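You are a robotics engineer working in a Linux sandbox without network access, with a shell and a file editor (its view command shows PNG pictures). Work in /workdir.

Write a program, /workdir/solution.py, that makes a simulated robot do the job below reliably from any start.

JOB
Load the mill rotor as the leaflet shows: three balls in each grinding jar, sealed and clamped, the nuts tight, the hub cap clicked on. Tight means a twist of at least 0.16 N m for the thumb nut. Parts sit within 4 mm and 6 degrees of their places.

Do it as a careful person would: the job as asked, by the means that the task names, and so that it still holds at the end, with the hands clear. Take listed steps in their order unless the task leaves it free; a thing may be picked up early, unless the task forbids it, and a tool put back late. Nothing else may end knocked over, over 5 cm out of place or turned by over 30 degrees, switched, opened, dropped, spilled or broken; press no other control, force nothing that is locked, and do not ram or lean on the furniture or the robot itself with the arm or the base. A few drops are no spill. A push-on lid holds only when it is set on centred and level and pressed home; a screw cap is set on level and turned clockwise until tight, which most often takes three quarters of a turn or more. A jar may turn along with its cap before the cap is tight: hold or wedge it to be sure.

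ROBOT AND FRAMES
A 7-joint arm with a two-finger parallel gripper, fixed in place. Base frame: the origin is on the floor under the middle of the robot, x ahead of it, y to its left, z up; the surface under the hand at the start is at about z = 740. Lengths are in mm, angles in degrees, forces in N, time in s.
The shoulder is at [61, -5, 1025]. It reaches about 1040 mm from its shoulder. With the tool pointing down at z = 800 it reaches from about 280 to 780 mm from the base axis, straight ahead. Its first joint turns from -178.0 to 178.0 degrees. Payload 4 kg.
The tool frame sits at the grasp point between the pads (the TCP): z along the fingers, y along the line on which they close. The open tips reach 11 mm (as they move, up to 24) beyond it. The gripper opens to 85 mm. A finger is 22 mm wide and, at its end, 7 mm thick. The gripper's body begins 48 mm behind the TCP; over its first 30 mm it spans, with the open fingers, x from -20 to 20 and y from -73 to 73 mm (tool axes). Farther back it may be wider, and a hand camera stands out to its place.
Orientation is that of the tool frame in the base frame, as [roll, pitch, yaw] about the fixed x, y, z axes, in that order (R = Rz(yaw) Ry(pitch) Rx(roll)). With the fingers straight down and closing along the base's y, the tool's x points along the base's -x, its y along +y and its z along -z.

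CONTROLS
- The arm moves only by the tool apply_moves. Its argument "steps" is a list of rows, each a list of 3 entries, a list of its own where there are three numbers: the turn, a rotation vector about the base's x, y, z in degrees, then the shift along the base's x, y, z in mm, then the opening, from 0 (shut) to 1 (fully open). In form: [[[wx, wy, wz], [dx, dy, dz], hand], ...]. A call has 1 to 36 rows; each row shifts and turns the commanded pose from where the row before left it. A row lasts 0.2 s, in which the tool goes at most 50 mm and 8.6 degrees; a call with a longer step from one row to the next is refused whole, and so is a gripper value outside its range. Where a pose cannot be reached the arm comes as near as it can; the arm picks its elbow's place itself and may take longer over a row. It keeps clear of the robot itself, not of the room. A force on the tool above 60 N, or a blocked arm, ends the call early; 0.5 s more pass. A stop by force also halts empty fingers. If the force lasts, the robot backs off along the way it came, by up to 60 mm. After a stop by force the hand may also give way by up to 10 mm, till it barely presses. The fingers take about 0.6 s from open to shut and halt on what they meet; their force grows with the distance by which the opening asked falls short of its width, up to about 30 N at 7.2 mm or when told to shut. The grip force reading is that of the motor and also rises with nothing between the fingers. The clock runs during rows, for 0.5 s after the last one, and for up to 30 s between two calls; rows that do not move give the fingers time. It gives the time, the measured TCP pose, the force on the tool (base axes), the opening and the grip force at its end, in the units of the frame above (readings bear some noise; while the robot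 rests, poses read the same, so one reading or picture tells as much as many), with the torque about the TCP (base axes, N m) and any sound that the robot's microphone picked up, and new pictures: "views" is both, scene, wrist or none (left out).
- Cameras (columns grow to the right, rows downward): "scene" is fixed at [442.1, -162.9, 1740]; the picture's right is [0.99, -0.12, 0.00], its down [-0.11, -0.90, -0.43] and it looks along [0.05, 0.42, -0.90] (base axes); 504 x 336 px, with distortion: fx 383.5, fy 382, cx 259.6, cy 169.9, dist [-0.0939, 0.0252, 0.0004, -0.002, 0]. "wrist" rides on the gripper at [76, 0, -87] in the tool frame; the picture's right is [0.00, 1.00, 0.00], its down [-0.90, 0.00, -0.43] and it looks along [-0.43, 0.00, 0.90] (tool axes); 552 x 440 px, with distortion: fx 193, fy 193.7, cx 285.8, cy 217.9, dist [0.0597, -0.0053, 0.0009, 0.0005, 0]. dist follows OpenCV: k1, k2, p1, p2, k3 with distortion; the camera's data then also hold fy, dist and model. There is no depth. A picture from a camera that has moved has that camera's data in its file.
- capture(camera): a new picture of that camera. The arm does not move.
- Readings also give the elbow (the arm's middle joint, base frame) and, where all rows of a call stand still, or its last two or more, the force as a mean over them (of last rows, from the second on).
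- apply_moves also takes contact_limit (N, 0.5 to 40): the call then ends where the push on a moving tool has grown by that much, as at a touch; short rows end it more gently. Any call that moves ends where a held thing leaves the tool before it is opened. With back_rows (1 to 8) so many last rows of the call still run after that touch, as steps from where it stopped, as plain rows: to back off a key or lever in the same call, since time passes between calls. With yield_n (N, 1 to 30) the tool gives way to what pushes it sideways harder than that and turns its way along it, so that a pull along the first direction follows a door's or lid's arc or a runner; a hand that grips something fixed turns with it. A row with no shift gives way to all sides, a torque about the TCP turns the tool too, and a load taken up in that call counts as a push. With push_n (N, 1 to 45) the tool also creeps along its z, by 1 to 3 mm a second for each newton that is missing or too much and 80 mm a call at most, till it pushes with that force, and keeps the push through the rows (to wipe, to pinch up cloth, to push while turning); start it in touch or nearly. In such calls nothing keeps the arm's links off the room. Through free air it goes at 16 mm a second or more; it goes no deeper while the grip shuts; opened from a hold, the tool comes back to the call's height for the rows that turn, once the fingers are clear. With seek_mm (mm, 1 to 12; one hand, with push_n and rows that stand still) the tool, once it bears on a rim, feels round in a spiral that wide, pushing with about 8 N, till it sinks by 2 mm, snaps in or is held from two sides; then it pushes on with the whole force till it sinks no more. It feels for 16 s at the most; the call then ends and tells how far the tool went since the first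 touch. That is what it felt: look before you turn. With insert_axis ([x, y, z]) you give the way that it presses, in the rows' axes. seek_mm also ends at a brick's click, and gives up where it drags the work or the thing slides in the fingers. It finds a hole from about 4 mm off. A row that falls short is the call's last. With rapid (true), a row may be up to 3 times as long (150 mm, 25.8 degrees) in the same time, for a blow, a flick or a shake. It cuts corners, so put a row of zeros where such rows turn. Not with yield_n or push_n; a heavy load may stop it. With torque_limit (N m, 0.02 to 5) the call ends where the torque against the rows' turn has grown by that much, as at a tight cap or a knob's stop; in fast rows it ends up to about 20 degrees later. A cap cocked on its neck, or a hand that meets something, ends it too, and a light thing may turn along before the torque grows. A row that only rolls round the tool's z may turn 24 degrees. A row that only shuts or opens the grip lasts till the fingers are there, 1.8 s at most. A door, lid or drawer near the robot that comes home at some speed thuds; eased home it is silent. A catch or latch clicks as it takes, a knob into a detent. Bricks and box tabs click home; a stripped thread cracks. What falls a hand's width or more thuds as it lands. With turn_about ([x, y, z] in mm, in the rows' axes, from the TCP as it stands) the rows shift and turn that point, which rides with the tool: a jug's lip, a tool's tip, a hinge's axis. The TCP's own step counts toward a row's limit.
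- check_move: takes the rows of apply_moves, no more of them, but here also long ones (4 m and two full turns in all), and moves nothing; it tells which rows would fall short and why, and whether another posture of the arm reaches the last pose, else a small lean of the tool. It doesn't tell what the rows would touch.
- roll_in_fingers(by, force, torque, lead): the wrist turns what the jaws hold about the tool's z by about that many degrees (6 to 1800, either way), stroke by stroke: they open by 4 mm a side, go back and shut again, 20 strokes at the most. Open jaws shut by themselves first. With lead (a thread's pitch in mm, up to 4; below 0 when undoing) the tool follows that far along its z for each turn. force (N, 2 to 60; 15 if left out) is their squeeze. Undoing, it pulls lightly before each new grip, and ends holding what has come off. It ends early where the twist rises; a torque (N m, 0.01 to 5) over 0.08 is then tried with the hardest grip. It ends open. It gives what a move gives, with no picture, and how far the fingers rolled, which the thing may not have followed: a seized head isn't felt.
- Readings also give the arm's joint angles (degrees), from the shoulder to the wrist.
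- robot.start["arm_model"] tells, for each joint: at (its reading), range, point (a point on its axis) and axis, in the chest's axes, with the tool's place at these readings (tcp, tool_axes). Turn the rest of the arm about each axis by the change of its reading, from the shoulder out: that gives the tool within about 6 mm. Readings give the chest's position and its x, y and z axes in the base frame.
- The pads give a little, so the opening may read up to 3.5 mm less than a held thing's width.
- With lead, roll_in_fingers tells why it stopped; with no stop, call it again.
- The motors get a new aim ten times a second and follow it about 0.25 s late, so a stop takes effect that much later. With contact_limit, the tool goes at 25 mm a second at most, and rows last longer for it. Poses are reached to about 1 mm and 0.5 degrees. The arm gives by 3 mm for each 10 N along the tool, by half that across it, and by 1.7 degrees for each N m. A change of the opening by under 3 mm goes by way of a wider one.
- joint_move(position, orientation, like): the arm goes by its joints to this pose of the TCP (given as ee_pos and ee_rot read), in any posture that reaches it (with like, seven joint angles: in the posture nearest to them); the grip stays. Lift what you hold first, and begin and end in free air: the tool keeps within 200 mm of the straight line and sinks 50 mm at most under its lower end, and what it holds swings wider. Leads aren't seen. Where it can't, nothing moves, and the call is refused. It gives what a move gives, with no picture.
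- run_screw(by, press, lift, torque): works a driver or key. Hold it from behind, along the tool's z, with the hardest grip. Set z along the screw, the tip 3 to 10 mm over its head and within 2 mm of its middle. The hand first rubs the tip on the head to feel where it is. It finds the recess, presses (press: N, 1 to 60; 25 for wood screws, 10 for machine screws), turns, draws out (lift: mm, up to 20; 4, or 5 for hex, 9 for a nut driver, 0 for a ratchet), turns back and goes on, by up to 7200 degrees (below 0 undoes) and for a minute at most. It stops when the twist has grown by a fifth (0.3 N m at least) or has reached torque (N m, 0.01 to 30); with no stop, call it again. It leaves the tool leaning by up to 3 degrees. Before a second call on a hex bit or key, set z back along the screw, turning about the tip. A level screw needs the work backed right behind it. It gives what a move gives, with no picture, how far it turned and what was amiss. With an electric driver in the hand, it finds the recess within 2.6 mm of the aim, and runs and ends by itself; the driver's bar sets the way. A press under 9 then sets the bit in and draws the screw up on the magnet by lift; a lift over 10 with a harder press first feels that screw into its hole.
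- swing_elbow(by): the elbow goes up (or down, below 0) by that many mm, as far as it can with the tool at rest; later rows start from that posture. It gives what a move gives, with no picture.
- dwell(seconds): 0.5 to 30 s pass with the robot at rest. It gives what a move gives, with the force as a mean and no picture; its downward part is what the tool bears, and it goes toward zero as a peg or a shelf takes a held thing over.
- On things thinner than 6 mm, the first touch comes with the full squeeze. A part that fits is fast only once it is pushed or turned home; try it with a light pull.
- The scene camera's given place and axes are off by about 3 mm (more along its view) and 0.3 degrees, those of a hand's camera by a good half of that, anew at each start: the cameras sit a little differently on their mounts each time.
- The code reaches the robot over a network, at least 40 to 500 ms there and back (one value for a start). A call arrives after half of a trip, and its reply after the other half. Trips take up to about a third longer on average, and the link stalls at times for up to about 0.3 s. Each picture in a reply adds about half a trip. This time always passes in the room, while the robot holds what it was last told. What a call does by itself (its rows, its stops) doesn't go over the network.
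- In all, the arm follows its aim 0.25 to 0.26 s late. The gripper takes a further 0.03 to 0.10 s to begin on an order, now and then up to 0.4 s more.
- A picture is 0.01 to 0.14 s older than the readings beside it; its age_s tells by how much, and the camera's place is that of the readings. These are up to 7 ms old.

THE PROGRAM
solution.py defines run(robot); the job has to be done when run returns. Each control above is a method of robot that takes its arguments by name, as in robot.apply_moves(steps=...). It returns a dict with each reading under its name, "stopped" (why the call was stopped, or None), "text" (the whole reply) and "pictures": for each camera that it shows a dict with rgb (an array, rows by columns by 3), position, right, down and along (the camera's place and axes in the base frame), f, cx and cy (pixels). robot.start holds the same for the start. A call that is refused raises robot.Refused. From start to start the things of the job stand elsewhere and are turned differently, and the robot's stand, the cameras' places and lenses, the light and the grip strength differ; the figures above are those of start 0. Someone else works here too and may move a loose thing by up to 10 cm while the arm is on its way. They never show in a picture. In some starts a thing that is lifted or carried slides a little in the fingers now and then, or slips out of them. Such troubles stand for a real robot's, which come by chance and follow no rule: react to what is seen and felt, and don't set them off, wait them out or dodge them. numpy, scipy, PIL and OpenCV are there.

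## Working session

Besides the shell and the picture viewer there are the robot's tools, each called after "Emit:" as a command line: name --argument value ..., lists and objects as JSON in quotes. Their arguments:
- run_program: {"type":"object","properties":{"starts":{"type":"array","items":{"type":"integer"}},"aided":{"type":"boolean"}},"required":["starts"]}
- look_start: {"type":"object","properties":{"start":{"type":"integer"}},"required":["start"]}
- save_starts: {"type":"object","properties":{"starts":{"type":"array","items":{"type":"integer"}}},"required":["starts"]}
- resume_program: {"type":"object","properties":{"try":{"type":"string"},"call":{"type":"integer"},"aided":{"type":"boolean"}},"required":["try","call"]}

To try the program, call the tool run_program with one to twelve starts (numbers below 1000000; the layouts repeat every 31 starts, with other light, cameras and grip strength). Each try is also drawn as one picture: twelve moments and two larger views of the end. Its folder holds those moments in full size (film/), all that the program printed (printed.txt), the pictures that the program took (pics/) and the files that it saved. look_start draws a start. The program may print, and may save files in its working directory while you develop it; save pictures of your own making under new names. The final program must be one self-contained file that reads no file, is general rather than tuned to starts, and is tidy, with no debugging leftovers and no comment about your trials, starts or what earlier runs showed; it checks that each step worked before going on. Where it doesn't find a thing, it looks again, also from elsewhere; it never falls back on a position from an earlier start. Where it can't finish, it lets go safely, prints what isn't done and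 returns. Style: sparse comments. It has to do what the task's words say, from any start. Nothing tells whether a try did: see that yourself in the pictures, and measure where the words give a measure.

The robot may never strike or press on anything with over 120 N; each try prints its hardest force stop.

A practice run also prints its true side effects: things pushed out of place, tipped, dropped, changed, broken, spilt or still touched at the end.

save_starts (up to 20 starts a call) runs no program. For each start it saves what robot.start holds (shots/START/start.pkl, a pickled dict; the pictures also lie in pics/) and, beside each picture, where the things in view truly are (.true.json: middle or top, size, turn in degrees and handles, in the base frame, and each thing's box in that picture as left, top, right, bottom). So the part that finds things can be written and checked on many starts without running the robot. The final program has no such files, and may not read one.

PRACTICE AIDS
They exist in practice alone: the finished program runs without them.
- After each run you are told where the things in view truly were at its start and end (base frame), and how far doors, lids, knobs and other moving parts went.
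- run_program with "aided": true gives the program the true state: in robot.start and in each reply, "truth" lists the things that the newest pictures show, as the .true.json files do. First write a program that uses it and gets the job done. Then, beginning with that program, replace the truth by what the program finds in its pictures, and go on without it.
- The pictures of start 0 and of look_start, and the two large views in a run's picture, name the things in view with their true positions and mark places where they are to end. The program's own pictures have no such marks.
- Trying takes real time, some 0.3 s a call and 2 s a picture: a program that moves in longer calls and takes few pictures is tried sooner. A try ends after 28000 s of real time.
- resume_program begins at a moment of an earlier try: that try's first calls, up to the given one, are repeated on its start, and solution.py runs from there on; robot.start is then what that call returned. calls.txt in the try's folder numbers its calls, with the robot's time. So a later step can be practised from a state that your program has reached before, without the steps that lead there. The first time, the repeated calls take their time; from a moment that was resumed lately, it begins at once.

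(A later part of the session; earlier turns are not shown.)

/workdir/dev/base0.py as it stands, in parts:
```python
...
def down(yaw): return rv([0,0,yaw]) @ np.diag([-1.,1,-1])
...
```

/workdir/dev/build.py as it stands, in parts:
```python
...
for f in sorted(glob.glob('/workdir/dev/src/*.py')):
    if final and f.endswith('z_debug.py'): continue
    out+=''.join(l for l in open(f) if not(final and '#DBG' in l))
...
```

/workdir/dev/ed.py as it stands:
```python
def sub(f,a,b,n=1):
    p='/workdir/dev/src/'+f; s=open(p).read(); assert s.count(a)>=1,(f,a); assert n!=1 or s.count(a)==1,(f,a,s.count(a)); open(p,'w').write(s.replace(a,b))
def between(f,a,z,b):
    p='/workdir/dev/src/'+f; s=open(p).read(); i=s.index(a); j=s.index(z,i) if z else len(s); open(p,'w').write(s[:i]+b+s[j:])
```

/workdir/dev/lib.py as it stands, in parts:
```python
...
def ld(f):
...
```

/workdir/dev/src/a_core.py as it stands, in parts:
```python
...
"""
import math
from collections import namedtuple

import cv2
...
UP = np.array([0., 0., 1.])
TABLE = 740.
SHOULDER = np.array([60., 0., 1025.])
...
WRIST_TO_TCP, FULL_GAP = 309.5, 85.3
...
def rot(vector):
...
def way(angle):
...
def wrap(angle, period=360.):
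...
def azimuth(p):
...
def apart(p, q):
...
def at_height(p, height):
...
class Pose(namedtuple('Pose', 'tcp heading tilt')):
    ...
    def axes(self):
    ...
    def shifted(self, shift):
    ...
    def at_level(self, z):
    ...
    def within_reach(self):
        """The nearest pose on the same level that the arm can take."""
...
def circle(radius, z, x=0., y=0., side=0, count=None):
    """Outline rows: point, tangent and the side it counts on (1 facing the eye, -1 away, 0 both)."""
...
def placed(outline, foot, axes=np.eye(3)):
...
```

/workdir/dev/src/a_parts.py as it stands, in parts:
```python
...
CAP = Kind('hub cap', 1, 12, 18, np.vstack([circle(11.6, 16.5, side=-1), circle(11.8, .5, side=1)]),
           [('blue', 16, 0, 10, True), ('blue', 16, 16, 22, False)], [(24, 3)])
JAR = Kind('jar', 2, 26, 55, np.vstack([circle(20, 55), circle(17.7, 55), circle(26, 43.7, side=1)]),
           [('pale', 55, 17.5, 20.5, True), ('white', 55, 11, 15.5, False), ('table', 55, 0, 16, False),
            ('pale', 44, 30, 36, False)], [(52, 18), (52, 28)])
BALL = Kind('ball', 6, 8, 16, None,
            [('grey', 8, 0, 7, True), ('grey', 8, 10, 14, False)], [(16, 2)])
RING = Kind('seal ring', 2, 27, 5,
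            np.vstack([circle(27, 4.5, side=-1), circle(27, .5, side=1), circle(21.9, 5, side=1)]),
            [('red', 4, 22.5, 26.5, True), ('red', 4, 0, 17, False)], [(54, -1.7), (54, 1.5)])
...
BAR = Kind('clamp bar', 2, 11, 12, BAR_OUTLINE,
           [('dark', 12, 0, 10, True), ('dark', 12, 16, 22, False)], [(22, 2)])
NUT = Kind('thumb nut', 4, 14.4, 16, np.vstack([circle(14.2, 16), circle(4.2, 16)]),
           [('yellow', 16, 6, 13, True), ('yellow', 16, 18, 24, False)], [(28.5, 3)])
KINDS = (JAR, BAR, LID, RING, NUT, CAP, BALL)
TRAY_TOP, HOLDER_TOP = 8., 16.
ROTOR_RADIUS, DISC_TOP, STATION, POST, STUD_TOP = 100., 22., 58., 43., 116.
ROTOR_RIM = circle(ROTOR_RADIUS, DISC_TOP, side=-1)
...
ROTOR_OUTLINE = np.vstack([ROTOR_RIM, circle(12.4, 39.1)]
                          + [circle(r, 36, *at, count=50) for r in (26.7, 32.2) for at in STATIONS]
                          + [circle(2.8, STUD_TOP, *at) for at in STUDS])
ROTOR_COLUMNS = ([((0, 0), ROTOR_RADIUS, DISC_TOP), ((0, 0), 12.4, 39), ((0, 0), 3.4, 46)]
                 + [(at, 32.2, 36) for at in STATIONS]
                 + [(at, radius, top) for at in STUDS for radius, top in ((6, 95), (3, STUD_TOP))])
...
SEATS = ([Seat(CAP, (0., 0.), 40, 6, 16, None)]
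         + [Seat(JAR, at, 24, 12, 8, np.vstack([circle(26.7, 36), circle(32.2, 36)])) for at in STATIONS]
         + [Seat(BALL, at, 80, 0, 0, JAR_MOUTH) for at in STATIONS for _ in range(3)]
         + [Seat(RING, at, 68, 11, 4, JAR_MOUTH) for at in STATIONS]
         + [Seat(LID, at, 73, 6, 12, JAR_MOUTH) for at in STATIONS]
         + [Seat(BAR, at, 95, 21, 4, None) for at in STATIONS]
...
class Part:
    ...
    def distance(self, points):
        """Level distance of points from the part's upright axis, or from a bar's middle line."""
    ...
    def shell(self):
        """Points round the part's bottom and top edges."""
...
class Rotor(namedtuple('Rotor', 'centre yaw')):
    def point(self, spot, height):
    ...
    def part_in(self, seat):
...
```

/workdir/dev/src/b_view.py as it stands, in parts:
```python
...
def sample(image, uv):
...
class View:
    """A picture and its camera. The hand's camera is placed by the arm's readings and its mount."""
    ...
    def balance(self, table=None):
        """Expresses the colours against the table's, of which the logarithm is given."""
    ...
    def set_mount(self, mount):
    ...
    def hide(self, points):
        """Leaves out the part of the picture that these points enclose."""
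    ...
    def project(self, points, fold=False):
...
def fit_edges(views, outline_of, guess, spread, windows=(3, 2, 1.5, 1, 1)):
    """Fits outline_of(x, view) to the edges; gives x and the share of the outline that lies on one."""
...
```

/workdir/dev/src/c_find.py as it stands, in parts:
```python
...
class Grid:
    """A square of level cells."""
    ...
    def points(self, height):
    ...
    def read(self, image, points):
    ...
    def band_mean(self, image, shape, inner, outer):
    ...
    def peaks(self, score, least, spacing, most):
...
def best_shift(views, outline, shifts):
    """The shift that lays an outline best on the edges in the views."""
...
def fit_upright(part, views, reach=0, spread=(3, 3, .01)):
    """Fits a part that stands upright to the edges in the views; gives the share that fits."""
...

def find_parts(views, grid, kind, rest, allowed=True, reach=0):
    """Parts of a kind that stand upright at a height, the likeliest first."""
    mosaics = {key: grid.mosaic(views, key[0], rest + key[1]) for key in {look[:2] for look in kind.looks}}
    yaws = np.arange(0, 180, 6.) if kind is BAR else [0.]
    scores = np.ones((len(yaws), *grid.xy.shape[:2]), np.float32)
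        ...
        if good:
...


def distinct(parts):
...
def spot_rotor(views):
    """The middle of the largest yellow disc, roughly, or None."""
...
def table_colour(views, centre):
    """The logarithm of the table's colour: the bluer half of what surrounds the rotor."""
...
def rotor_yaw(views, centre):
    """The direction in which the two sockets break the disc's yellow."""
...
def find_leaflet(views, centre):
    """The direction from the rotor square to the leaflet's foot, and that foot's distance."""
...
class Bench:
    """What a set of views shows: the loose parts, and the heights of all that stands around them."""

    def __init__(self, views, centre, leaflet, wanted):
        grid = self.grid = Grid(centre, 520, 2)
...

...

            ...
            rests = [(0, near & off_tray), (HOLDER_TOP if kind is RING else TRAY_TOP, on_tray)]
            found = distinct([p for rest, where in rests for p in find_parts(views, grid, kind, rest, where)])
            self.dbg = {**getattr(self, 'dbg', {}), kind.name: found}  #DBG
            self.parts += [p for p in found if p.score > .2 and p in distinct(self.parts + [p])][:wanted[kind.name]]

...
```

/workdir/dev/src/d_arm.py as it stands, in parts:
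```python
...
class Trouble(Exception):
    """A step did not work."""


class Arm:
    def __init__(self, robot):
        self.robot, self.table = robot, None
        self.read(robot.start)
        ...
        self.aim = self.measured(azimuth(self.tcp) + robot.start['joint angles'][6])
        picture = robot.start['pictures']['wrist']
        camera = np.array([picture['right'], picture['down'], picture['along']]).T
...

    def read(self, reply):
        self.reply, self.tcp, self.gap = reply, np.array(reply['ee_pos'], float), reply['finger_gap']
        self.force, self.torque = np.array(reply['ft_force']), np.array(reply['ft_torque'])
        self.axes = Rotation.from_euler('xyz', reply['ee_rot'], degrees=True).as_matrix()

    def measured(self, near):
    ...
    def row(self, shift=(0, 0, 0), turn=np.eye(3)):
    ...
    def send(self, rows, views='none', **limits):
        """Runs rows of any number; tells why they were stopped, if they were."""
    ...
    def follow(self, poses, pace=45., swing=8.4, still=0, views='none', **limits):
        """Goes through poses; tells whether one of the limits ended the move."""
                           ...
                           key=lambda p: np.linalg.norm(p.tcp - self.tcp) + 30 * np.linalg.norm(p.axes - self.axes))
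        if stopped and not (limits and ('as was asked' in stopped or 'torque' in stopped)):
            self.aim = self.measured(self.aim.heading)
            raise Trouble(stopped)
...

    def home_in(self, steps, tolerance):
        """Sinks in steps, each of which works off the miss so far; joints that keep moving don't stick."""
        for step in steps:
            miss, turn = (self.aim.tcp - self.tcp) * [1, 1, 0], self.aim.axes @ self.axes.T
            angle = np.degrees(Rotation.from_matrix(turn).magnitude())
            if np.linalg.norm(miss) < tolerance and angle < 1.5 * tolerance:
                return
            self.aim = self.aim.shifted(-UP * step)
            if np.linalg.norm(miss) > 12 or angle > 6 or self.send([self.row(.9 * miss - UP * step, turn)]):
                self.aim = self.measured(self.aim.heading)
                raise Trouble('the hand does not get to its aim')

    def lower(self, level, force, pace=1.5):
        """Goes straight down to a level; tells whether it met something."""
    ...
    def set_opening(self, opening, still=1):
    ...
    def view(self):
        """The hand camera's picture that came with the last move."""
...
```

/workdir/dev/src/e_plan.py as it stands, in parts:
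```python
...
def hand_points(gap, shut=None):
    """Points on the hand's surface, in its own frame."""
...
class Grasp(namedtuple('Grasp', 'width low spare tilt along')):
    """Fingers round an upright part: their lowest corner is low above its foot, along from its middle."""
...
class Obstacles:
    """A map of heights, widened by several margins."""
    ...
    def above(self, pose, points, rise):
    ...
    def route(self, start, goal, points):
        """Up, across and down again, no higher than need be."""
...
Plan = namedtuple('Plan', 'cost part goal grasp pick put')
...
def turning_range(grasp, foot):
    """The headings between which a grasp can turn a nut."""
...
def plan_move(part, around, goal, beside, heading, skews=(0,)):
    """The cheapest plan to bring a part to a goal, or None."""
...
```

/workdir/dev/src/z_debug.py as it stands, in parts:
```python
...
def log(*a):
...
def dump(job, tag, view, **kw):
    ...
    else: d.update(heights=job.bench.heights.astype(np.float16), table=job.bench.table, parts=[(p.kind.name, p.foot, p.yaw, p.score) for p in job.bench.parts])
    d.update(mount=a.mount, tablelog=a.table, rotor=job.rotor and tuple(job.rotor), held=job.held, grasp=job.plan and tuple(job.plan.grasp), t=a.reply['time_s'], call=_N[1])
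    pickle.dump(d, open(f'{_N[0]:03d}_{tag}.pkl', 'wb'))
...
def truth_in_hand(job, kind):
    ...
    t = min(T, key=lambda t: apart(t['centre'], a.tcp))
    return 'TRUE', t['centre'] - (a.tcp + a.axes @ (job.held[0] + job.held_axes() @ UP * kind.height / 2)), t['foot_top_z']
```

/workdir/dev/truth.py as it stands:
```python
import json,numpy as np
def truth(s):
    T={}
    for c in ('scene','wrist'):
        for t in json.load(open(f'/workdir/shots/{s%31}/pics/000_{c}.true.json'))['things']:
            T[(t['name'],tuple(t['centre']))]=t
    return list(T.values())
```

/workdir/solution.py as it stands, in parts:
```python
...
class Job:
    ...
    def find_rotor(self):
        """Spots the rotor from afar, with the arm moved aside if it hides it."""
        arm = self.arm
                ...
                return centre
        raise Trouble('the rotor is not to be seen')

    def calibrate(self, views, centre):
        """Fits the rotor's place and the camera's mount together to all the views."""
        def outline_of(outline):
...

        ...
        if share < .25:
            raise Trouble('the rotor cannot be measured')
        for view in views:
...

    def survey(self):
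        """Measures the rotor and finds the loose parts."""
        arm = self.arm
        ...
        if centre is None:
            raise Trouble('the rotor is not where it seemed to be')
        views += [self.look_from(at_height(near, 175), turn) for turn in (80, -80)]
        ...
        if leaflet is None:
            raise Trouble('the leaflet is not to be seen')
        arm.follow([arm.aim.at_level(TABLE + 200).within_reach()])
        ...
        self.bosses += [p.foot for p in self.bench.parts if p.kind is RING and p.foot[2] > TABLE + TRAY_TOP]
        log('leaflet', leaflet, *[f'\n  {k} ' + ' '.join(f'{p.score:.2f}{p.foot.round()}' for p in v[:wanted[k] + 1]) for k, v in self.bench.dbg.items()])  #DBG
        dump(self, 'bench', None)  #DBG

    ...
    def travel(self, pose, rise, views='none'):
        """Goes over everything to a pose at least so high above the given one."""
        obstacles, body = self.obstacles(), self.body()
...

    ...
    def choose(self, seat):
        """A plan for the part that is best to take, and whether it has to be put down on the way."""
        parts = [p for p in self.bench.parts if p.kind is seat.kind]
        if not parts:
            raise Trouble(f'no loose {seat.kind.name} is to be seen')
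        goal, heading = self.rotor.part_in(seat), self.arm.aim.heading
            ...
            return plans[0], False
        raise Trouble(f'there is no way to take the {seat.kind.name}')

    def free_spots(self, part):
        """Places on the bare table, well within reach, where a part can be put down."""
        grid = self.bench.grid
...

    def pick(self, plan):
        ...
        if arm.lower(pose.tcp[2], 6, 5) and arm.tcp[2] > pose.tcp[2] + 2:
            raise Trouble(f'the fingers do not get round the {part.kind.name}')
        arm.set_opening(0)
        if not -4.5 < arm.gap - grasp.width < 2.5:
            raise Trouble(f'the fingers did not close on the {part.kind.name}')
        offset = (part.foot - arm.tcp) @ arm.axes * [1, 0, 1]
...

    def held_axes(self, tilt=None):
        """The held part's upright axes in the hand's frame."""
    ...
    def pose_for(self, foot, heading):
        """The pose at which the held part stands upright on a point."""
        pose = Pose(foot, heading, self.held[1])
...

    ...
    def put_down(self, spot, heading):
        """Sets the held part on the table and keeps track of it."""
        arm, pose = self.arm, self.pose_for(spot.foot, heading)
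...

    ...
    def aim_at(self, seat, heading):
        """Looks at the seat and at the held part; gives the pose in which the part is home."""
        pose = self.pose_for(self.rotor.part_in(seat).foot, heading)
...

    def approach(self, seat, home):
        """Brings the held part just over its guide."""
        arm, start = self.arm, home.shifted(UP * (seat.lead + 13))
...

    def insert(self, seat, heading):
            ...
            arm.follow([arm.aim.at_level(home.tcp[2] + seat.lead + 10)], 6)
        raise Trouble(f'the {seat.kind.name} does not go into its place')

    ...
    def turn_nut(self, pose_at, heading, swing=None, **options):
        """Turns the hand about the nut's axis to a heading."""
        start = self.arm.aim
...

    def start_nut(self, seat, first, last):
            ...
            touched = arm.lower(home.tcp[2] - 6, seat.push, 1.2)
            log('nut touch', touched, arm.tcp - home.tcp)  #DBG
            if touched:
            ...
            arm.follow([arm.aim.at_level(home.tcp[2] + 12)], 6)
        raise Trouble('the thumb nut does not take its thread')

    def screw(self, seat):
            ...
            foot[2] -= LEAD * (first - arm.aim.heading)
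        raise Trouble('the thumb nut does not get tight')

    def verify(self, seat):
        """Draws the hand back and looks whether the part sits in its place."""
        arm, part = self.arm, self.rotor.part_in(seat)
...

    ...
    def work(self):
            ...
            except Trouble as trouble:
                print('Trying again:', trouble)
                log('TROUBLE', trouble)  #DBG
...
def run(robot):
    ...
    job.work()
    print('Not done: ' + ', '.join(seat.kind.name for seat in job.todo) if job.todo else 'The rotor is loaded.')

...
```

View /workdir/v/a.png

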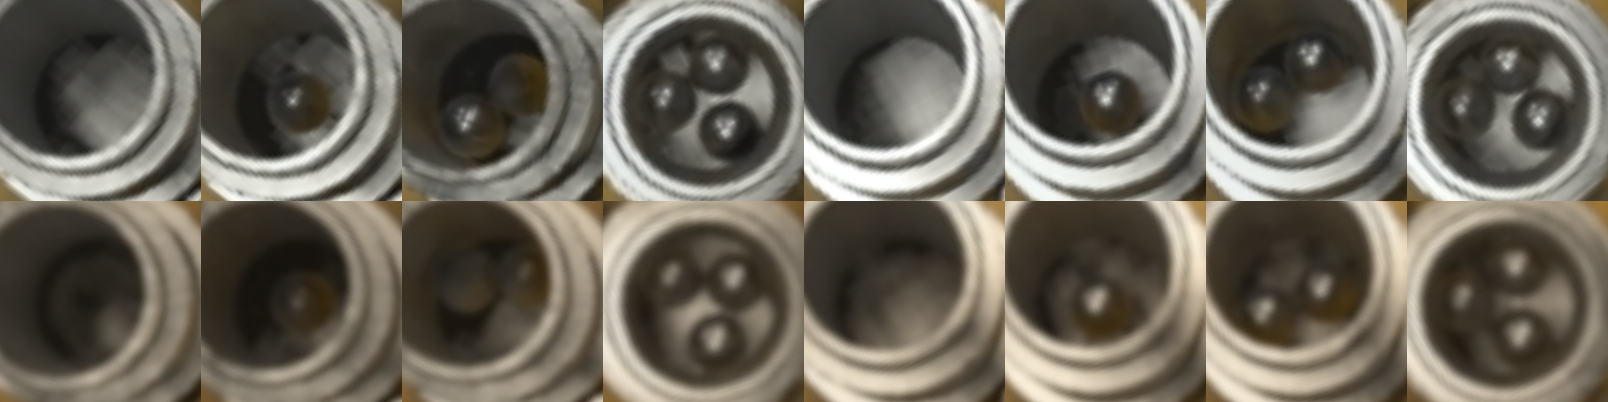

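```bash
cd /workdir/dev; python3 - <<'E'
from ed import *
sub('c_find.py',"def find_parts(",'''def balls_in(view, jar):
    """Seen from above, each ball in a jar is a bright spot with a dark ring round it."""
    grid, ball = Grid(jar.foot, 24, .5), Part(BALL, (0, 0, 0))
    light = sample(view.colours, view.project(grid.points(jar.foot[2] - TABLE + 11)))[..., 2]
    spots = (grid.band_mean(light, ball, 0, 2.5) - grid.band_mean(light, ball, 5, 7.5)) * (jar.distance(grid.xy) < 13.5)
    log('spots', [round(float(spots[i]), 2) for i in grid.peaks(spots, .05, 9, 5)])  #DBG
    return len(grid.peaks(spots, .2, 9, 3))


def find_parts(''')
E
cat > t8.py <<'E'
from lib import *
import lib
lib.log=print
for run in sys.argv[1:]:
    for f in sorted(glob.glob(f'/workdir/runs/{run}/*_balls.pkl')+glob.glob(f'/workdir/runs/{run}/*_over.pkl')):
        v=ld(f); s=v.d['seat']
        if s[0]=='ball': print(f[14:],end=' '); balls_in(v,Part(JAR,Rotor(*v.d['rotor']).point(s[1],24)))
E
python3 t8.py 015_start3 015_start7; sed -n '/def choose/,$p' src/f_job.py | head -0
```

```text
015_start3/021_over.pkl spots [0.35]
015_start3/023_over.pkl spots [0.53, 0.52]
015_start3/025_over.pkl spots [0.91, 0.4]
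015_start3/026_balls.pkl spots [0.86, 0.82, 0.72, 0.67]
015_start3/028_over.pkl spots [0.34, 0.33]
015_start3/030_over.pkl spots [0.81, 0.5, 0.49]
015_start3/032_over.pkl spots [0.95, 0.62, 0.4, 0.31]
015_start3/033_balls.pkl spots [0.84, 0.74, 0.73, 0.58]
015_start7/047_over.pkl spots [0.34, 0.19]
015_start7/049_over.pkl spots [0.38, 0.38, 0.36]
015_start7/051_over.pkl spots [0.4, 0.34, 0.21]
015_start7/052_balls.pkl spots [0.72, 0.68, 0.57, 0.53]
015_start7/054_over.pkl spots [0.29, 0.15]
015_start7/056_over.pkl spots [0.84, 0.36]
015_start7/058_over.pkl spots [0.81, 0.77, 0.38]
015_start7/059_balls.pkl spots [0.84, 0.79, 0.65, 0.47]
```

```bash
cd /workdir/dev; python3 - <<'E'
from ed import *
between('c_find.py',"def balls_in","def find_parts(",'''def balls_in(view, jar):
    """Seen from above, each ball in a jar is a bright spot with a dark ring all round it."""
    grid = Grid(jar.foot, 14, .5)
    centres = grid.points(jar.foot[2] - TABLE + 11)[:, :, None]
    core, ring = (sample(view.colours, view.project(centres + circle(r, 0)[:, :3]))[..., 2] for r in (1, 5.5))
    spots = (core.mean(-1) - ring.max(-1)) * (jar.distance(grid.xy) < 13.5)
    log('spots', [round(float(spots[i]), 2) for i in grid.peaks(spots, .02, 10, 5)])  #DBG
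    return len(grid.peaks(spots, .22, 10, 3))


''')
E
python3 t8.py 015_start3 015_start7
```

```text
015_start3/021_over.pkl spots [0.03]
015_start3/023_over.pkl spots [0.68, 0.1, 0.03]
015_start3/025_over.pkl spots [0.77, 0.02]
015_start3/026_balls.pkl spots [0.94, 0.91, 0.73]
015_start3/028_over.pkl spots [0.08]
015_start3/030_over.pkl spots [0.93]
015_start3/032_over.pkl spots [0.9, 0.59, 0.03]
015_start3/033_balls.pkl spots [0.87, 0.82, 0.62]
015_start7/047_over.pkl spots [0.05, 0.03]
015_start7/049_over.pkl spots [0.32]
015_start7/051_over.pkl spots [0.14, 0.07, 0.05]
015_start7/052_balls.pkl spots [0.78, 0.66, 0.59]
015_start7/054_over.pkl spots []
015_start7/056_over.pkl spots [0.86]
015_start7/058_over.pkl spots [0.82, 0.8]
015_start7/059_balls.pkl spots [0.87, 0.75, 0.67, 0.16]
```

```bash
cd /workdir/dev; python3 - <<'E'
from ed import *
sub('d_arm.py','''    """A step did not work."""
''','''    """A step did not work."""


class Lost(Trouble):
    """Something is not where it was thought to be."""
''')
sub('d_arm.py',"""        if stopped and not (limits and ('as was asked' in stopped or 'torque' in stopped)):
""","""        if stopped and (not limits or 'left the tool' in stopped):
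""")
sub('d_arm.py',"""            miss, turn = (self.aim.tcp - self.tcp) * [1, 1, 0], self.aim.axes @ self.axes.T
            angle = np.degrees(Rotation.from_matrix(turn).magnitude())
            if np.linalg.norm(miss) < tolerance and angle < 1.5 * tolerance:
                return
            self.aim = self.aim.shifted(-UP * step)
            if np.linalg.norm(miss) > 12 or angle > 6 or self.send([self.row(.9 * miss - UP * step, turn)]):
""","""            miss = (self.aim.tcp - self.tcp) * [1, 1, 0]
            turn = self.aim.heading - self.measured(self.aim.heading).heading
            turn *= abs(turn) > .7
            if np.linalg.norm(miss) < tolerance and not turn:
                return
            self.aim = self.aim.shifted(-UP * step)
            if (np.linalg.norm(miss) > 12 or abs(turn) > 6
                    or self.send([self.row(.9 * miss - UP * step, rot(UP * turn))])):
""")
sub('c_find.py',"def __init__(self, views, centre, leaflet, wanted):","def __init__(self, views, centre, leaflet, wanted, doubted):")
sub('c_find.py',"""            found = distinct([p for rest, where in rests for p in find_parts(views, grid, kind, rest, where)])
""","""            found = [p for rest, where in rests for p in find_parts(views, grid, kind, rest, where)]
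            for part in found:
                part.score *= .6 ** sum(p.kind is kind and apart(p.foot, part.foot) < 12 for p in doubted)
            found = distinct(found)
""")
E
cat > src/f_job.py <<'E'


# ---------------------------------------------------------------- the job

SURVEY_SPOTS = ((-220, 10), (-220, -200), (0, -220), (230, -220), (240, 20), (0, -10))
LEAD, NUT_HOME, FREE_TURN, TIGHT = 1.28 / 360, 108., 1850, .25

# The held part's foot in the hand's frame, and the tilt at which that part is upright.
Hold = namedtuple('Hold', 'offset tilt')


def upright_in_hand(tilt):
    return Pose(UP, 0, tilt).axes.T @ rot(UP * 90)


class Job:
    def __init__(self, robot):
        self.robot, self.arm = robot, Arm(robot)
        self.todo, self.done, self.doubts = list(SEATS), [], []
        self.rotor = self.bench = self.plan = self.held = self.threaded = None
        self.bosses, self.doubted, self.setbacks = [], [], 0

    # ------------------------------------------------------------ looking around

    def look_from(self, tcp, turn=0., tilt=0.):
        self.arm.follow([Pose(tcp, azimuth(tcp) + turn, tilt).within_reach()], views='wrist')
        dump(self, 'survey', self.arm.view())  #DBG
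        return self.arm.view()

    def find_rotor(self):
        """Spots the rotor from afar, with the arm moved aside if it hides it."""
        arm = self.arm
        arm.follow([arm.aim.at_level(max(arm.tcp[2], TABLE + 310)).within_reach()])
        for side in (None, 40, -40, 0):
            views = [] if side is None else [self.look_from(SHOULDER + 380 * way(side) + 60 * UP, tilt=24)]
            centre = spot_rotor([View(self.robot.capture(camera='scene')['pictures']['scene']).balance()])
            if centre is None and views:
                centre = spot_rotor(views)
            if centre is not None:
                return centre
        raise Lost('the rotor is not to be seen')

    def calibrate(self, views, centre):
        """Fits the rotor's place and the camera's mount together to all the views."""
        def outline_of(outline):
            def at(x, view):
                view.set_mount(x[3:])
                return placed(outline, at_height(x, 0), rot(UP * x[2]))
            return at

        mount = self.arm.mount
        x, _ = fit_edges(views, outline_of(ROTOR_RIM), [*centre[:2], 0, *mount], [5, 5, .01, 4, 4, 4, .2, .2, .2],
                         (8, 5, 3, 2))
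        x[2] = rotor_yaw(views, at_height(x, 0))
        if self.rotor:
            x[2] = self.rotor.yaw + wrap(x[2] - self.rotor.yaw, 180)
        x, share = fit_edges(views, outline_of(ROTOR_OUTLINE), [*x[:6], *mount[3:]], [5, 5, 3, 4, 4, 4, .3, .3, .3],
                             (1.5, 1.5, 1.3, 1, 1))
        log('calibrate', x, round(share, 2))  #DBG
        if share < .25:
            raise Lost('the rotor cannot be measured')
        for view in views:
            view.set_mount(x[3:])
        return Rotor(at_height(x, 0), x[2]), x[3:]

    def survey(self):
        """Measures the rotor and finds the loose parts."""
        arm = self.arm
        centre = self.find_rotor()
        near = centre - way(azimuth(centre)) * max(30, apart(centre, SHOULDER) - 640)
        arm.opening = FULL_GAP
        arm.follow([Pose(at_height(near, 310), azimuth(near), 0).within_reach()])
        views = [self.look_from(at_height(near, 220), tilt=8)]
        centre = spot_rotor([views[0].balance()])
        if centre is None:
            raise Lost('the rotor is not where it seemed to be')
        views += [self.look_from(at_height(near, 175), turn) for turn in (80, -80)]
        arm.table = table_colour(views, centre)
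        views = [view.balance(arm.table) for view in views]
        centre = self.calibrate(views, centre)[0].centre
        leaflet = find_leaflet(views, centre)
        if leaflet is None:
            raise Lost('the leaflet is not to be seen')
        arm.follow([arm.aim.at_level(TABLE + 200).within_reach()])
        for right, ahead in SURVEY_SPOTS:
            spot = centre + right * way(leaflet[0] - 90) + ahead * way(leaflet[0])
            tilt = np.clip((apart(spot, SHOULDER) - 300) / 12, 0, 24)
            views.append(self.look_from(at_height(spot - (76 - 1.8 * tilt) * way(azimuth(spot)), 200), tilt=tilt))
        self.rotor, mount = self.calibrate(views, centre)
        if not self.done:
            arm.mount = mount
        wanted = {kind.name: sum(seat.kind is kind for seat in self.todo) for kind in KINDS}
        wanted[NUT.name] -= self.threaded is not None
        self.bench = Bench(views, self.rotor.centre, leaflet, wanted, self.doubted)
        self.bosses += [p.foot for p in self.bench.parts if p.kind is RING and p.foot[2] > TABLE + TRAY_TOP]
        log('leaflet', leaflet, *[f'\n  {k} ' + ' '.join(f'{p.score:.2f}{p.foot.round()}' for p in v[:wanted[k] + 1]) for k, v in self.bench.dbg.items()])  #DBG
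        dump(self, 'bench', None)  #DBG

    def obstacles(self, without=None):
        """All that stands on the table, less the parts that are centred on a given one."""
        grid, heights = self.bench.grid, self.bench.heights.copy()
        parts = self.bench.parts + [self.rotor.part_in(seat) for seat in self.done if seat.kind is not BALL]
        columns = [(p, p.kind.radius, p.foot[2] - TABLE + p.kind.height) for p in parts]
        columns += [(Part(RING, foot), 20, HOLDER_TOP + 10) for foot in self.bosses]
        columns = [c for c in columns if not without or apart(c[0].foot, without.foot) > 5]
        columns += [(Part(NUT, self.rotor.point(at, 0)), radius, top) for at, radius, top in ROTOR_COLUMNS]
        for shape, radius, top in columns:
            window = grid.window(shape.foot, 110)
            heights[window] = np.maximum(heights[window], top * (shape.distance(grid.xy[window]) < radius + .5))
        return Obstacles(grid, heights)

    def held_shell(self):
        return Part(self.plan.part.kind, (0, 0, 0)).shell() @ upright_in_hand(self.held.tilt).T + self.held.offset

    def travel(self, pose, rise, views='none'):
        """Goes over everything to a pose at least so high above the given one."""
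        obstacles, body = self.obstacles(), hand_points(max(self.arm.gap, self.arm.opening))
        if self.held:
            body = np.vstack([body, self.held_shell()])
        goal = obstacles.above(pose, body, rise)
        self.arm.follow(obstacles.route(self.arm.aim, goal, body), 40 if self.held else 48, views=views)

    # ------------------------------------------------------------ taking a part

    def choose(self, seat):
        """A plan for the part that is best to take, and whether it has to be put down on the way."""
        parts = [p for p in self.bench.parts if p.kind is seat.kind]
        if not parts:
            raise Lost(f'no loose {seat.kind.name} is to be seen')
        goal, heading = self.rotor.part_in(seat), self.arm.aim.heading
        beside = self.obstacles(goal)
        plans = [plan_move(p, self.obstacles(p), goal, beside, heading) for p in parts]
        plans = sorted(filter(None, plans), key=lambda p: p.cost - 3 * p.part.score)
        if plans and (plans[0].cost < 16 or plans[0].part.moved):
            return plans[0], False
        for part in parts:
            around = self.obstacles(part)
            for spot in self.free_spots(part, around):
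                plan = plan_move(part, around, spot, around, heading, (0, -10, 10, -20, 20))
                if plan:
                    return plan, True
        if plans:
            return plans[0], False
        raise Lost(f'there is no way to take the {seat.kind.name}')

    def free_spots(self, part, obstacles):
        """Places on the bare table, well within reach, where a part can be put down."""
        grid = self.bench.grid
        room = ndimage.distance_transform_edt(self.bench.table & (obstacles.maps[0] == 0)) * grid.cell
        score = np.minimum(room, 75) - .1 * abs(np.linalg.norm(grid.xy - SHOULDER[:2], axis=-1) - 520)
        spots = [at_height(grid.xy[i], 0) for i in grid.peaks(score.astype(np.float32), 0, 30, 4)]
        spots = [Part(part.kind, spot, azimuth(spot) + turn) for spot in spots for turn in range(90, 270, 30)]
        fits = [(grid.read(room, spot.shell()).min(), i) for i, spot in enumerate(spots)]
        return [spots[i] for gap, i in sorted(fits, reverse=True)[:3] if gap > 6]

    def pick(self, plan):
        arm, part, grasp = self.arm, plan.part, plan.grasp
        arm.opening = grasp.width + grasp.spare
        self.travel(plan.pick, 35 + part.kind.height - grasp.low, 'wrist')
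        view, grid = arm.view(), Grid(part.foot, 90, 1.5)
        dump(self, 'hover', view, part=part)  #DBG
        near = np.linalg.norm(grid.xy - part.foot[:2], axis=-1) < 12
        found = find_parts([view], grid, part.kind, part.foot[2] - TABLE, near, 9.6)
        log('hover', part.kind.name, part.foot, [((p.foot - part.foot)[:2], round(float(p.score), 2)) for p in found[:1]])  #DBG
        if not found or found[0].score < .3:
            self.doubted.append(part)
            raise Lost(f'the {part.kind.name} is not where it was seen')
        turned = wrap(found[0].yaw - part.yaw, 180)
        part.foot, part.yaw = found[0].foot, part.yaw + turned
        pose = grasp.pose(part.foot, plan.pick.heading + turned)
        arm.follow([pose.at_level(arm.aim.tcp[2]).within_reach(), pose.shifted(UP * (part.kind.height - grasp.low + 12))])
        arm.home_in((4, 4), 1.2)
        if arm.lower(pose.tcp[2], 6, 5) and arm.tcp[2] > pose.tcp[2] + 2:
            raise Lost(f'the fingers do not get round the {part.kind.name}')
        arm.set_opening(0)
        if not -4.5 < arm.gap - grasp.width < 2.5:
            raise Lost(f'the fingers did not close on the {part.kind.name}')
        self.plan = plan
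        self.held = Hold((part.foot - arm.tcp) @ arm.axes * [1, 0, 1], arm.measured(pose.heading).tilt)
        self.bench.parts.remove(part)
        arm.follow([arm.aim.shifted(UP * 14)], 7)
        self.check_gap()

    def check_gap(self):
        if self.arm.gap < self.plan.grasp.width - 4.5:
            raise Lost(f'the {self.plan.part.kind.name} has slipped')

    def check_hold(self, view):
        """Makes sure that the part sits in the fingers as it was taken."""
        kind, (offset, tilt) = self.plan.part.kind, self.held
        self.check_gap()
        if kind is not BALL:
            def outline_of(x, _):
                return placed(kind.outline, view.tcp + view.tool @ (offset + [*x[:2], 0]), view.tool @ upright_in_hand(x[2]))

            shift = best_shift([view], outline_of([0, 0, tilt], None), np.outer(np.arange(-12, 12.1, .5), view.tool[:, 0]))
            x, share = fit_edges([view], outline_of, [shift @ view.tool[:, 0], 0, tilt], [2, .3, 3], (2, 1.5, 1, 1))
            log('held', kind.name, offset, round(tilt, 1), x - [0, 0, tilt], round(share, 2), *truth_in_hand(self, kind))  #DBG
            if max(abs(x[0]), abs(x[2] - tilt) / 2) > 1.8 + self.setbacks or share < .25 - .1 * self.setbacks:
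                raise Trouble(f'the {kind.name} has shifted in the fingers')
        view.hide(view.tcp + self.held_shell() @ view.tool.T)

    def pose_for(self, foot, heading):
        """The pose at which the held part stands upright on a point."""
        pose = Pose(foot, heading, self.held.tilt)
        return pose.shifted(-pose.axes @ self.held.offset)

    def let_go(self):
        self.arm.set_opening(self.plan.grasp.width + self.plan.grasp.spare)
        self.held = None

    def put_down(self, spot, heading):
        """Sets the held part on the table and keeps track of it."""
        arm, pose = self.arm, self.pose_for(spot.foot, heading)
        self.travel(pose, 25)
        arm.follow([pose.shifted(UP * 20)], 20)
        arm.lower(pose.tcp[2] - 6, 4, 2)
        self.let_go()
        spot.score, spot.moved = self.plan.part.score, True
        self.bench.parts.append(spot)
        arm.follow([arm.aim.shifted(UP * (spot.kind.height + 15)).within_reach()], 20)

    # ------------------------------------------------------------ fitting a part

    def aim_at(self, seat, heading):
        """Looks at the seat and at the held part; gives the pose in which the part is home."""
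        pose = self.pose_for(self.rotor.part_in(seat).foot, heading)
        back = 0 if seat.kind is BAR else 22 + 1.2 * seat.kind.radius
        self.travel(pose.shifted(-back * way(heading)), seat.lead + 28, 'wrist')
        view, old = self.arm.view(), self.rotor
        dump(self, 'over', view, seat=seat)  #DBG
        self.check_hold(view)
        x, share = fit_edges([view], lambda x, _: placed(ROTOR_OUTLINE, at_height(x, 0), rot(UP * x[2])),
                             [*old.centre[:2], old.yaw], [2, 2, 1], (4, 2, 1.5, 1, 1))
        log('rotor', x - [*old.centre[:2], old.yaw], round(share, 2))  #DBG
        if share < .22:
            raise Lost('the rotor is not where it was seen')
        if apart(x, old.centre) > 1 or abs(x[2] - old.yaw) > .8:
            self.rotor = Rotor(at_height(x, 0), x[2])
        foot = self.rotor.part_in(seat).foot
        if seat.guide is not None:
            x, share = fit_edges([view], lambda x, _: placed(seat.guide, at_height(x, 0)), foot[:2], [1, 1], (2, 1.5, 1, 1))
            log('guide', x - foot[:2], round(share, 2))  #DBG
            if share > .5:
                foot[:2] = x
        if seat.kind is BAR:
            heading += wrap(self.rotor.yaw + 90 - heading, 180)
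        return self.pose_for(foot, heading)

    def approach(self, seat, home):
        """Brings the held part just over its guide."""
        arm, start = self.arm, home.shifted(UP * (seat.lead + 13))
        arm.follow([home.at_level(arm.aim.tcp[2]).within_reach(), start.shifted(UP * 10), start], 30)
        arm.home_in((3, 3, 3), 2 if seat.kind is BALL else .45)
        self.check_gap()

    def insert(self, seat, heading):
        arm = self.arm
        for _ in range(2):
            home = self.aim_at(seat, heading)
            self.approach(seat, home)
            if seat.kind is BALL:
                arm.follow([home], 6)
                return self.check_gap()
            arm.sounds.clear()
            arm.lower(home.tcp[2] - 4 - seat.push / 1.5, seat.push)
            log('insert', seat.kind.name, arm.tcp - home.tcp, arm.force, arm.sounds)  #DBG
            if arm.tcp[2] > home.tcp[2] + seat.lead / 2:
                arm.follow([], still=2, push_n=max(seat.push, 8), seek_mm=2.5, insert_axis=[0, 0, -1])
                arm.aim = arm.measured(heading)
                log('seek', arm.tcp - home.tcp, arm.reply['stopped'])  #DBG
            if arm.tcp[2] < home.tcp[2] + seat.lead / 2:
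                if seat.kind is CAP and 'snap' not in arm.sounds:
                    arm.lower(home.tcp[2] - 22, 25)
                if seat.kind is not CAP or 'snap' in arm.sounds:
                    return self.check_gap()
            arm.follow([arm.aim.at_level(home.tcp[2] + seat.lead + 10)], 6)
        raise Trouble(f'the {seat.kind.name} does not go into its place')

    def sits(self, seat):
        """Draws the hand back and looks whether the part sits in its place."""
        arm, part = self.arm, self.rotor.part_in(seat)
        if seat.kind is NUT:
            part.foot[2] = TABLE + NUT_HOME
        clear = arm.aim.shifted(UP * (seat.kind.height + 25 - self.plan.grasp.low)).within_reach()
        arm.follow([clear], 20, views='none' if seat.kind is BALL else 'wrist')
        if seat.kind is BALL:
            return True
        dump(self, 'done', arm.view(), seat=seat)  #DBG
        foot = part.foot.copy()
        share = fit_upright(part, [arm.view()], 2.4, (1.5, 1.5, 1))
        log('verify', seat.kind.name, part.foot - foot, round(part.yaw - self.rotor.yaw, 1), round(share, 2))  #DBG
        return share > .5 - .1 * self.setbacks and np.linalg.norm(part.foot - foot) < 3.5 + .5 * self.setbacks

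    def take_back(self, pose, hold):
        """Takes hold again of a part that sits badly and lifts it off."""
        arm = self.arm
        arm.follow([pose.at_level(arm.aim.tcp[2]).within_reach()])
        arm.lower(pose.tcp[2], 6, 4)
        arm.set_opening(0)
        self.held = hold
        self.check_gap()

    def count_balls(self, seat):
        arm, jar = self.arm, Part(JAR, self.rotor.point(seat.spot, 24))
        arm.opening, count = 50, 0
        for turn in (0, 50, -50):
            pose = Pose(at_height(jar.foot, 150), azimuth(jar.foot) + turn, 16)
            self.travel(pose.shifted(-(pose.axes @ arm.mount[:3]) * [1, 1, 0]), 0, 'wrist')
            dump(self, 'balls', arm.view(), seat=seat)  #DBG
            count = max(count, balls_in(arm.view(), jar))
            if count == 3:
                break
        return count

    # ------------------------------------------------------------ the nuts

    def turn_nut(self, pose_at, heading, swing=None, **options):
        """Turns the hand about the nut's axis to a heading."""
        start = self.arm.aim
        swing = swing or (24 if self.plan.grasp.tilt == 0 else 8.4)
        count = max(math.ceil(abs(heading - start.heading) / swing - 1e-6), 1)
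        poses = [pose_at(h) for h in np.linspace(start.heading, heading, count + 1)[1:]]
        return self.arm.follow(poses, swing=swing + .01, **options)

    def start_nut(self, seat):
        """Sets the nut on its stud and turns it until it holds against a pull."""
        arm = self.arm
        last, first = turning_range(self.plan.grasp, self.rotor.part_in(seat).foot)
        last = max(last, first - 190)
        for shift in [0 * UP] * 2 + [1.1 * way(angle) for angle in range(0, 360, 90)]:
            home = self.aim_at(seat, first).shifted(shift)
            self.approach(seat, home)
            touched = arm.lower(home.tcp[2] - 6, seat.push, 1.2)
            log('nut touch', touched, arm.tcp - home.tcp)  #DBG
            if touched:
                foot = arm.aim.tcp + arm.aim.axes @ self.held.offset
                self.turn_nut(lambda h: self.pose_for(foot - UP * (1.2 + LEAD * (first - h)), h), last, 8.4)
                turned = arm.aim
                arm.follow([turned.shifted(UP * 5.2)], 2.6, still=3)
                log('tug', arm.force)  #DBG
                if arm.force[2] < -2.2:
                    arm.follow([turned.shifted(UP * 1.2)], 4)
                    self.threaded, self.held = at_height(foot, STUD_TOP - LEAD * (first - last)), None
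                    return
            arm.follow([arm.aim.at_level(home.tcp[2] + 12)], 6)
        raise Trouble('the thumb nut does not take its thread')

    def tighten(self, seat):
        """Runs the nut down stroke by stroke, and pulls it up until the twist is there."""
        arm, grasp, foot = self.arm, self.plan.grasp, self.threaded
        last, first = turning_range(grasp, self.rotor.part_in(seat).foot)

        def pose_at(heading, lead=LEAD):
            return grasp.pose(at_height(foot, max(foot[2] - TABLE - lead * (first - heading), NUT_HOME)), heading)

        if np.linalg.norm(arm.tcp - pose_at(arm.aim.heading).tcp) > 8:
            foot[:2] = self.rotor.part_in(seat).foot[:2]
            arm.opening = grasp.width + 14
            self.travel(pose_at(first), 25)
            arm.lower(pose_at(first).tcp[2], 6, 4)
        snug = 0
        while (turned := (TABLE + STUD_TOP - foot[2]) / LEAD) < 2.2 * FREE_TURN:
            arm.set_opening(grasp.width + 8)
            self.turn_nut(lambda h: pose_at(h, 0), first, still=1)
            arm.set_opening(grasp.width - 4.5 if turned < FREE_TURN else 0)
            if arm.gap < max(arm.opening + 1, 20):
                self.threaded = None
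                raise Lost('the thumb nut is not on its stud')
            if turned < FREE_TURN:
                self.turn_nut(pose_at, max(last, first - (FREE_TURN + 10 - turned)))
            elif not snug:
                snug = 8 * self.turn_nut(pose_at, last, 8.4, torque_limit=.13)
            log('stroke', round(turned + first - arm.aim.heading), snug, arm.tcp - arm.aim.tcp, arm.force, arm.torque)  #DBG
            while snug and arm.aim.heading > last + 6:
                self.turn_nut(pose_at, arm.aim.heading - 6, still=3)
                twist = (arm.torque + np.cross(arm.tcp - foot, arm.force) / 1000)[2]
                log('twist', round(twist, 2), round(turned + first - arm.aim.heading))  #DBG
                if twist > TIGHT:
                    self.threaded = None
                    return
                snug -= 1
            foot[2] -= LEAD * (first - arm.aim.heading)
        raise Trouble('the thumb nut does not get tight')

    # ------------------------------------------------------------ the whole

    def fit(self, seat):
        if self.threaded is None:
            plan, staged = self.choose(seat)
            log('PLAN', seat.kind.name, seat.spot, round(plan.cost, 1), staged, tuple(plan.grasp), round(plan.pick.heading), round(plan.put.heading))  #DBG
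            self.pick(plan)
            if staged:
                return self.put_down(plan.goal, plan.put.heading)
            if seat.kind is NUT:
                self.start_nut(seat)
            else:
                self.insert(seat, plan.put.heading)
        if seat.kind is NUT:
            self.tighten(seat)
        pose, hold = self.arm.aim, self.held
        self.let_go()
        if not self.sits(seat):
            if seat.kind is not NUT:
                self.take_back(pose, hold)
                raise Trouble(f'the {seat.kind.name} sits badly')
            self.doubts.append('a thumb nut is tight but may not be all the way down')
        self.done.append(self.todo.pop(0))
        self.setbacks = 0
        if seat.kind is BALL and self.todo[0][:2] != seat[:2] and self.count_balls(seat) < 3:
            self.doubts.append('a jar may hold fewer than three balls')

    def back_off(self):
        """Puts back what the hand holds and lifts the hand clear; tells whether it put something back."""
        arm = self.arm
        holding = self.held is not None and arm.gap > 4
        if holding:
            arm.follow([arm.aim.shifted(UP * 25).within_reach()], 8)
            self.put_down(self.plan.part, self.plan.pick.heading)
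        else:
            self.held = None
            arm.set_opening(max(arm.opening, arm.gap + 8))
            arm.follow([arm.aim.shifted(UP * 50).within_reach()], 15)
        return holding

    def work(self):
        known, stuck = False, False
        for _ in range(60):
            try:
                if stuck:
                    known &= self.back_off()
                    stuck = False
                if not self.todo or self.setbacks > 3:
                    break
                if not known:
                    self.survey()
                    known = True
                self.fit(self.todo[0])
            except Trouble as trouble:
                print('Trying again:', trouble)
                log('TROUBLE', trouble)  #DBG
                self.setbacks += 1
                known, stuck = known and not isinstance(trouble, Lost), True
        self.arm.follow([self.arm.aim.at_level(max(self.arm.tcp[2], TABLE + 230)).within_reach()])


def run(robot):
    job = Job(robot)
    job.work()
    for doubt in job.doubts:
        print('Not certain:', doubt)
    print('Not done: ' + ', '.join(seat.kind.name for seat in job.todo) if job.todo else 'The rotor is loaded.')
E
python3 - <<'E'
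from ed import *
sub('d_arm.py',"self.robot, self.table = robot, None","self.robot, self.table, self.sounds = robot, None, []")
sub('d_arm.py',"        self.force, self.torque =","        self.sounds += re.findall(r'[a-z]+', str(reply.get('heard') or ''))\n        self.force, self.torque =")
sub('a_core.py',"import math\n","import math\nimport re\n")
sub('z_debug.py',"job.held_axes() @ UP","upright_in_hand(job.held[1]) @ UP")
sub('z_debug.py',"held=job.held,","held=job.held and tuple(job.held),")
E
python3 build.py
cat > t9.py <<'E'
from lib import *
import lib
lib.log=print; lib.truth_in_hand=lambda *a:()
K={k.name:k for k in KINDS}
class O: pass
for run in sys.argv[1:]:
    for f in sorted(glob.glob(f'/workdir/runs/{run}/*_over.pkl')):
        v=ld(f); s=v.d['seat']
        if s[0]=='ball': continue
        j=Job.__new__(Job); j.arm=O(); j.arm.gap=99; j.held=Hold(*v.d['held']); j.plan=Plan(0,Part(K[s[0]],(0,0,0)),0,Grasp(*v.d['grasp']),0,0); j.setbacks=0
        print(f[14:-9],end=' ')
        try: j.check_hold(v)
        except Trouble as e: print('    ',e)
E
python3 t9.py 015_start3 015_start7
```

```text
1277 lines
015_start3/012 held hub cap [ 1.02  0.   26.6 ] -0.0 [-3.13  0.07  0.07] 1.0
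     the hub cap has shifted in the fingers
015_start3/015 held jar [ 0.54  0.   39.3 ] 0.1 [-0.44  0.24  0.53] 0.71
015_start3/018 held jar [-0.4  0.  39.4] 0.0 [ 0.06  0.17 -0.11] 0.9
015_start3/035 held seal ring [-0.45 -0.   19.5 ] 0.1 [-0.77  0.18 -0.64] 0.7
015_start3/038 held seal ring [-0.04  0.   19.4 ] 0.1 [ 0.33  0.11 -0.41] 0.69
015_start3/041 held lid [ 0.09  0.   23.  ] 0.1 [ 6.92  0.01 -2.51] 0.25
     the lid has shifted in the fingers
015_start3/053 held lid [-0.12 -0.   23.4 ] 0.0 [-0.17 -0.11  0.41] 0.53
015_start7/012 held hub cap [ 1.35 -0.   27.4 ] -0.0 [-7.8   0.02 -0.2 ] 0.75
     the hub cap has shifted in the fingers
015_start7/024 held hub cap [-0.08 -0.   27.4 ] -0.2 [-6.15 -0.02  0.22] 0.45
     the hub cap has shifted in the fingers
015_start7/025 held hub cap [-0.08 -0.   27.4 ] -0.2 [-5.47 -0.06  0.14] 0.55
     the hub cap has shifted in the fingers
015_start7/026 held hub cap [-0.08 -0.   27.4 ] -0.2 [-10.06   0.02  -0.23] 0.25
     the hub cap has shifted in the fingers
015_start7/038 held hub cap [-0.44 -0.   25.8 ] 0.1 [-0.81  0.    0.18] 0.89
015_start7/041 held jar [ 0.7  0.  38.4] -0.1 [-0.4   0.24  0.28] 0.77
015_start7/044 held jar [ 0.23  0.   39.3 ] -0.2 [-1.25  0.1   0.62] 0.79
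015_start7/061 held seal ring [ 0.47 -0.   19.9 ] -0.2 [ 0.05  0.01 -0.63] 0.64
015_start7/064 held seal ring [-0.46  0.   18.8 ] -0.2 [0.87 0.18 0.06] 0.66
015_start7/067 held lid [-0.89  0.   24.1 ] 0.2 [0.32 0.23 0.38] 0.38
015_start7/070 held lid [ 0.76  0.   22.7 ] -0.2 [0.28 0.11 2.5 ] 0.69
015_start7/073 held clamp bar [-9.88 -0.   28.33] 40.3 [ 7.31 -0.18  2.78] 0.55
     the clamp bar has shifted in the fingers
015_start7/074 held clamp bar [-9.88 -0.   28.33] 40.3 [ 6.89 -0.01  1.61] 0.51
     the clamp bar has shifted in the fingers
015_start7/075 held clamp bar [-9.88 -0.   28.33] 40.3 [ 6.7  -0.04  0.98] 0.4
     the clamp bar has shifted in the fingers
015_start7/087 held clamp bar [-9.49  0.   29.13] 40.1 [ 6.08 -0.14  0.57] 0.47
     the clamp bar has shifted in the fingers
```

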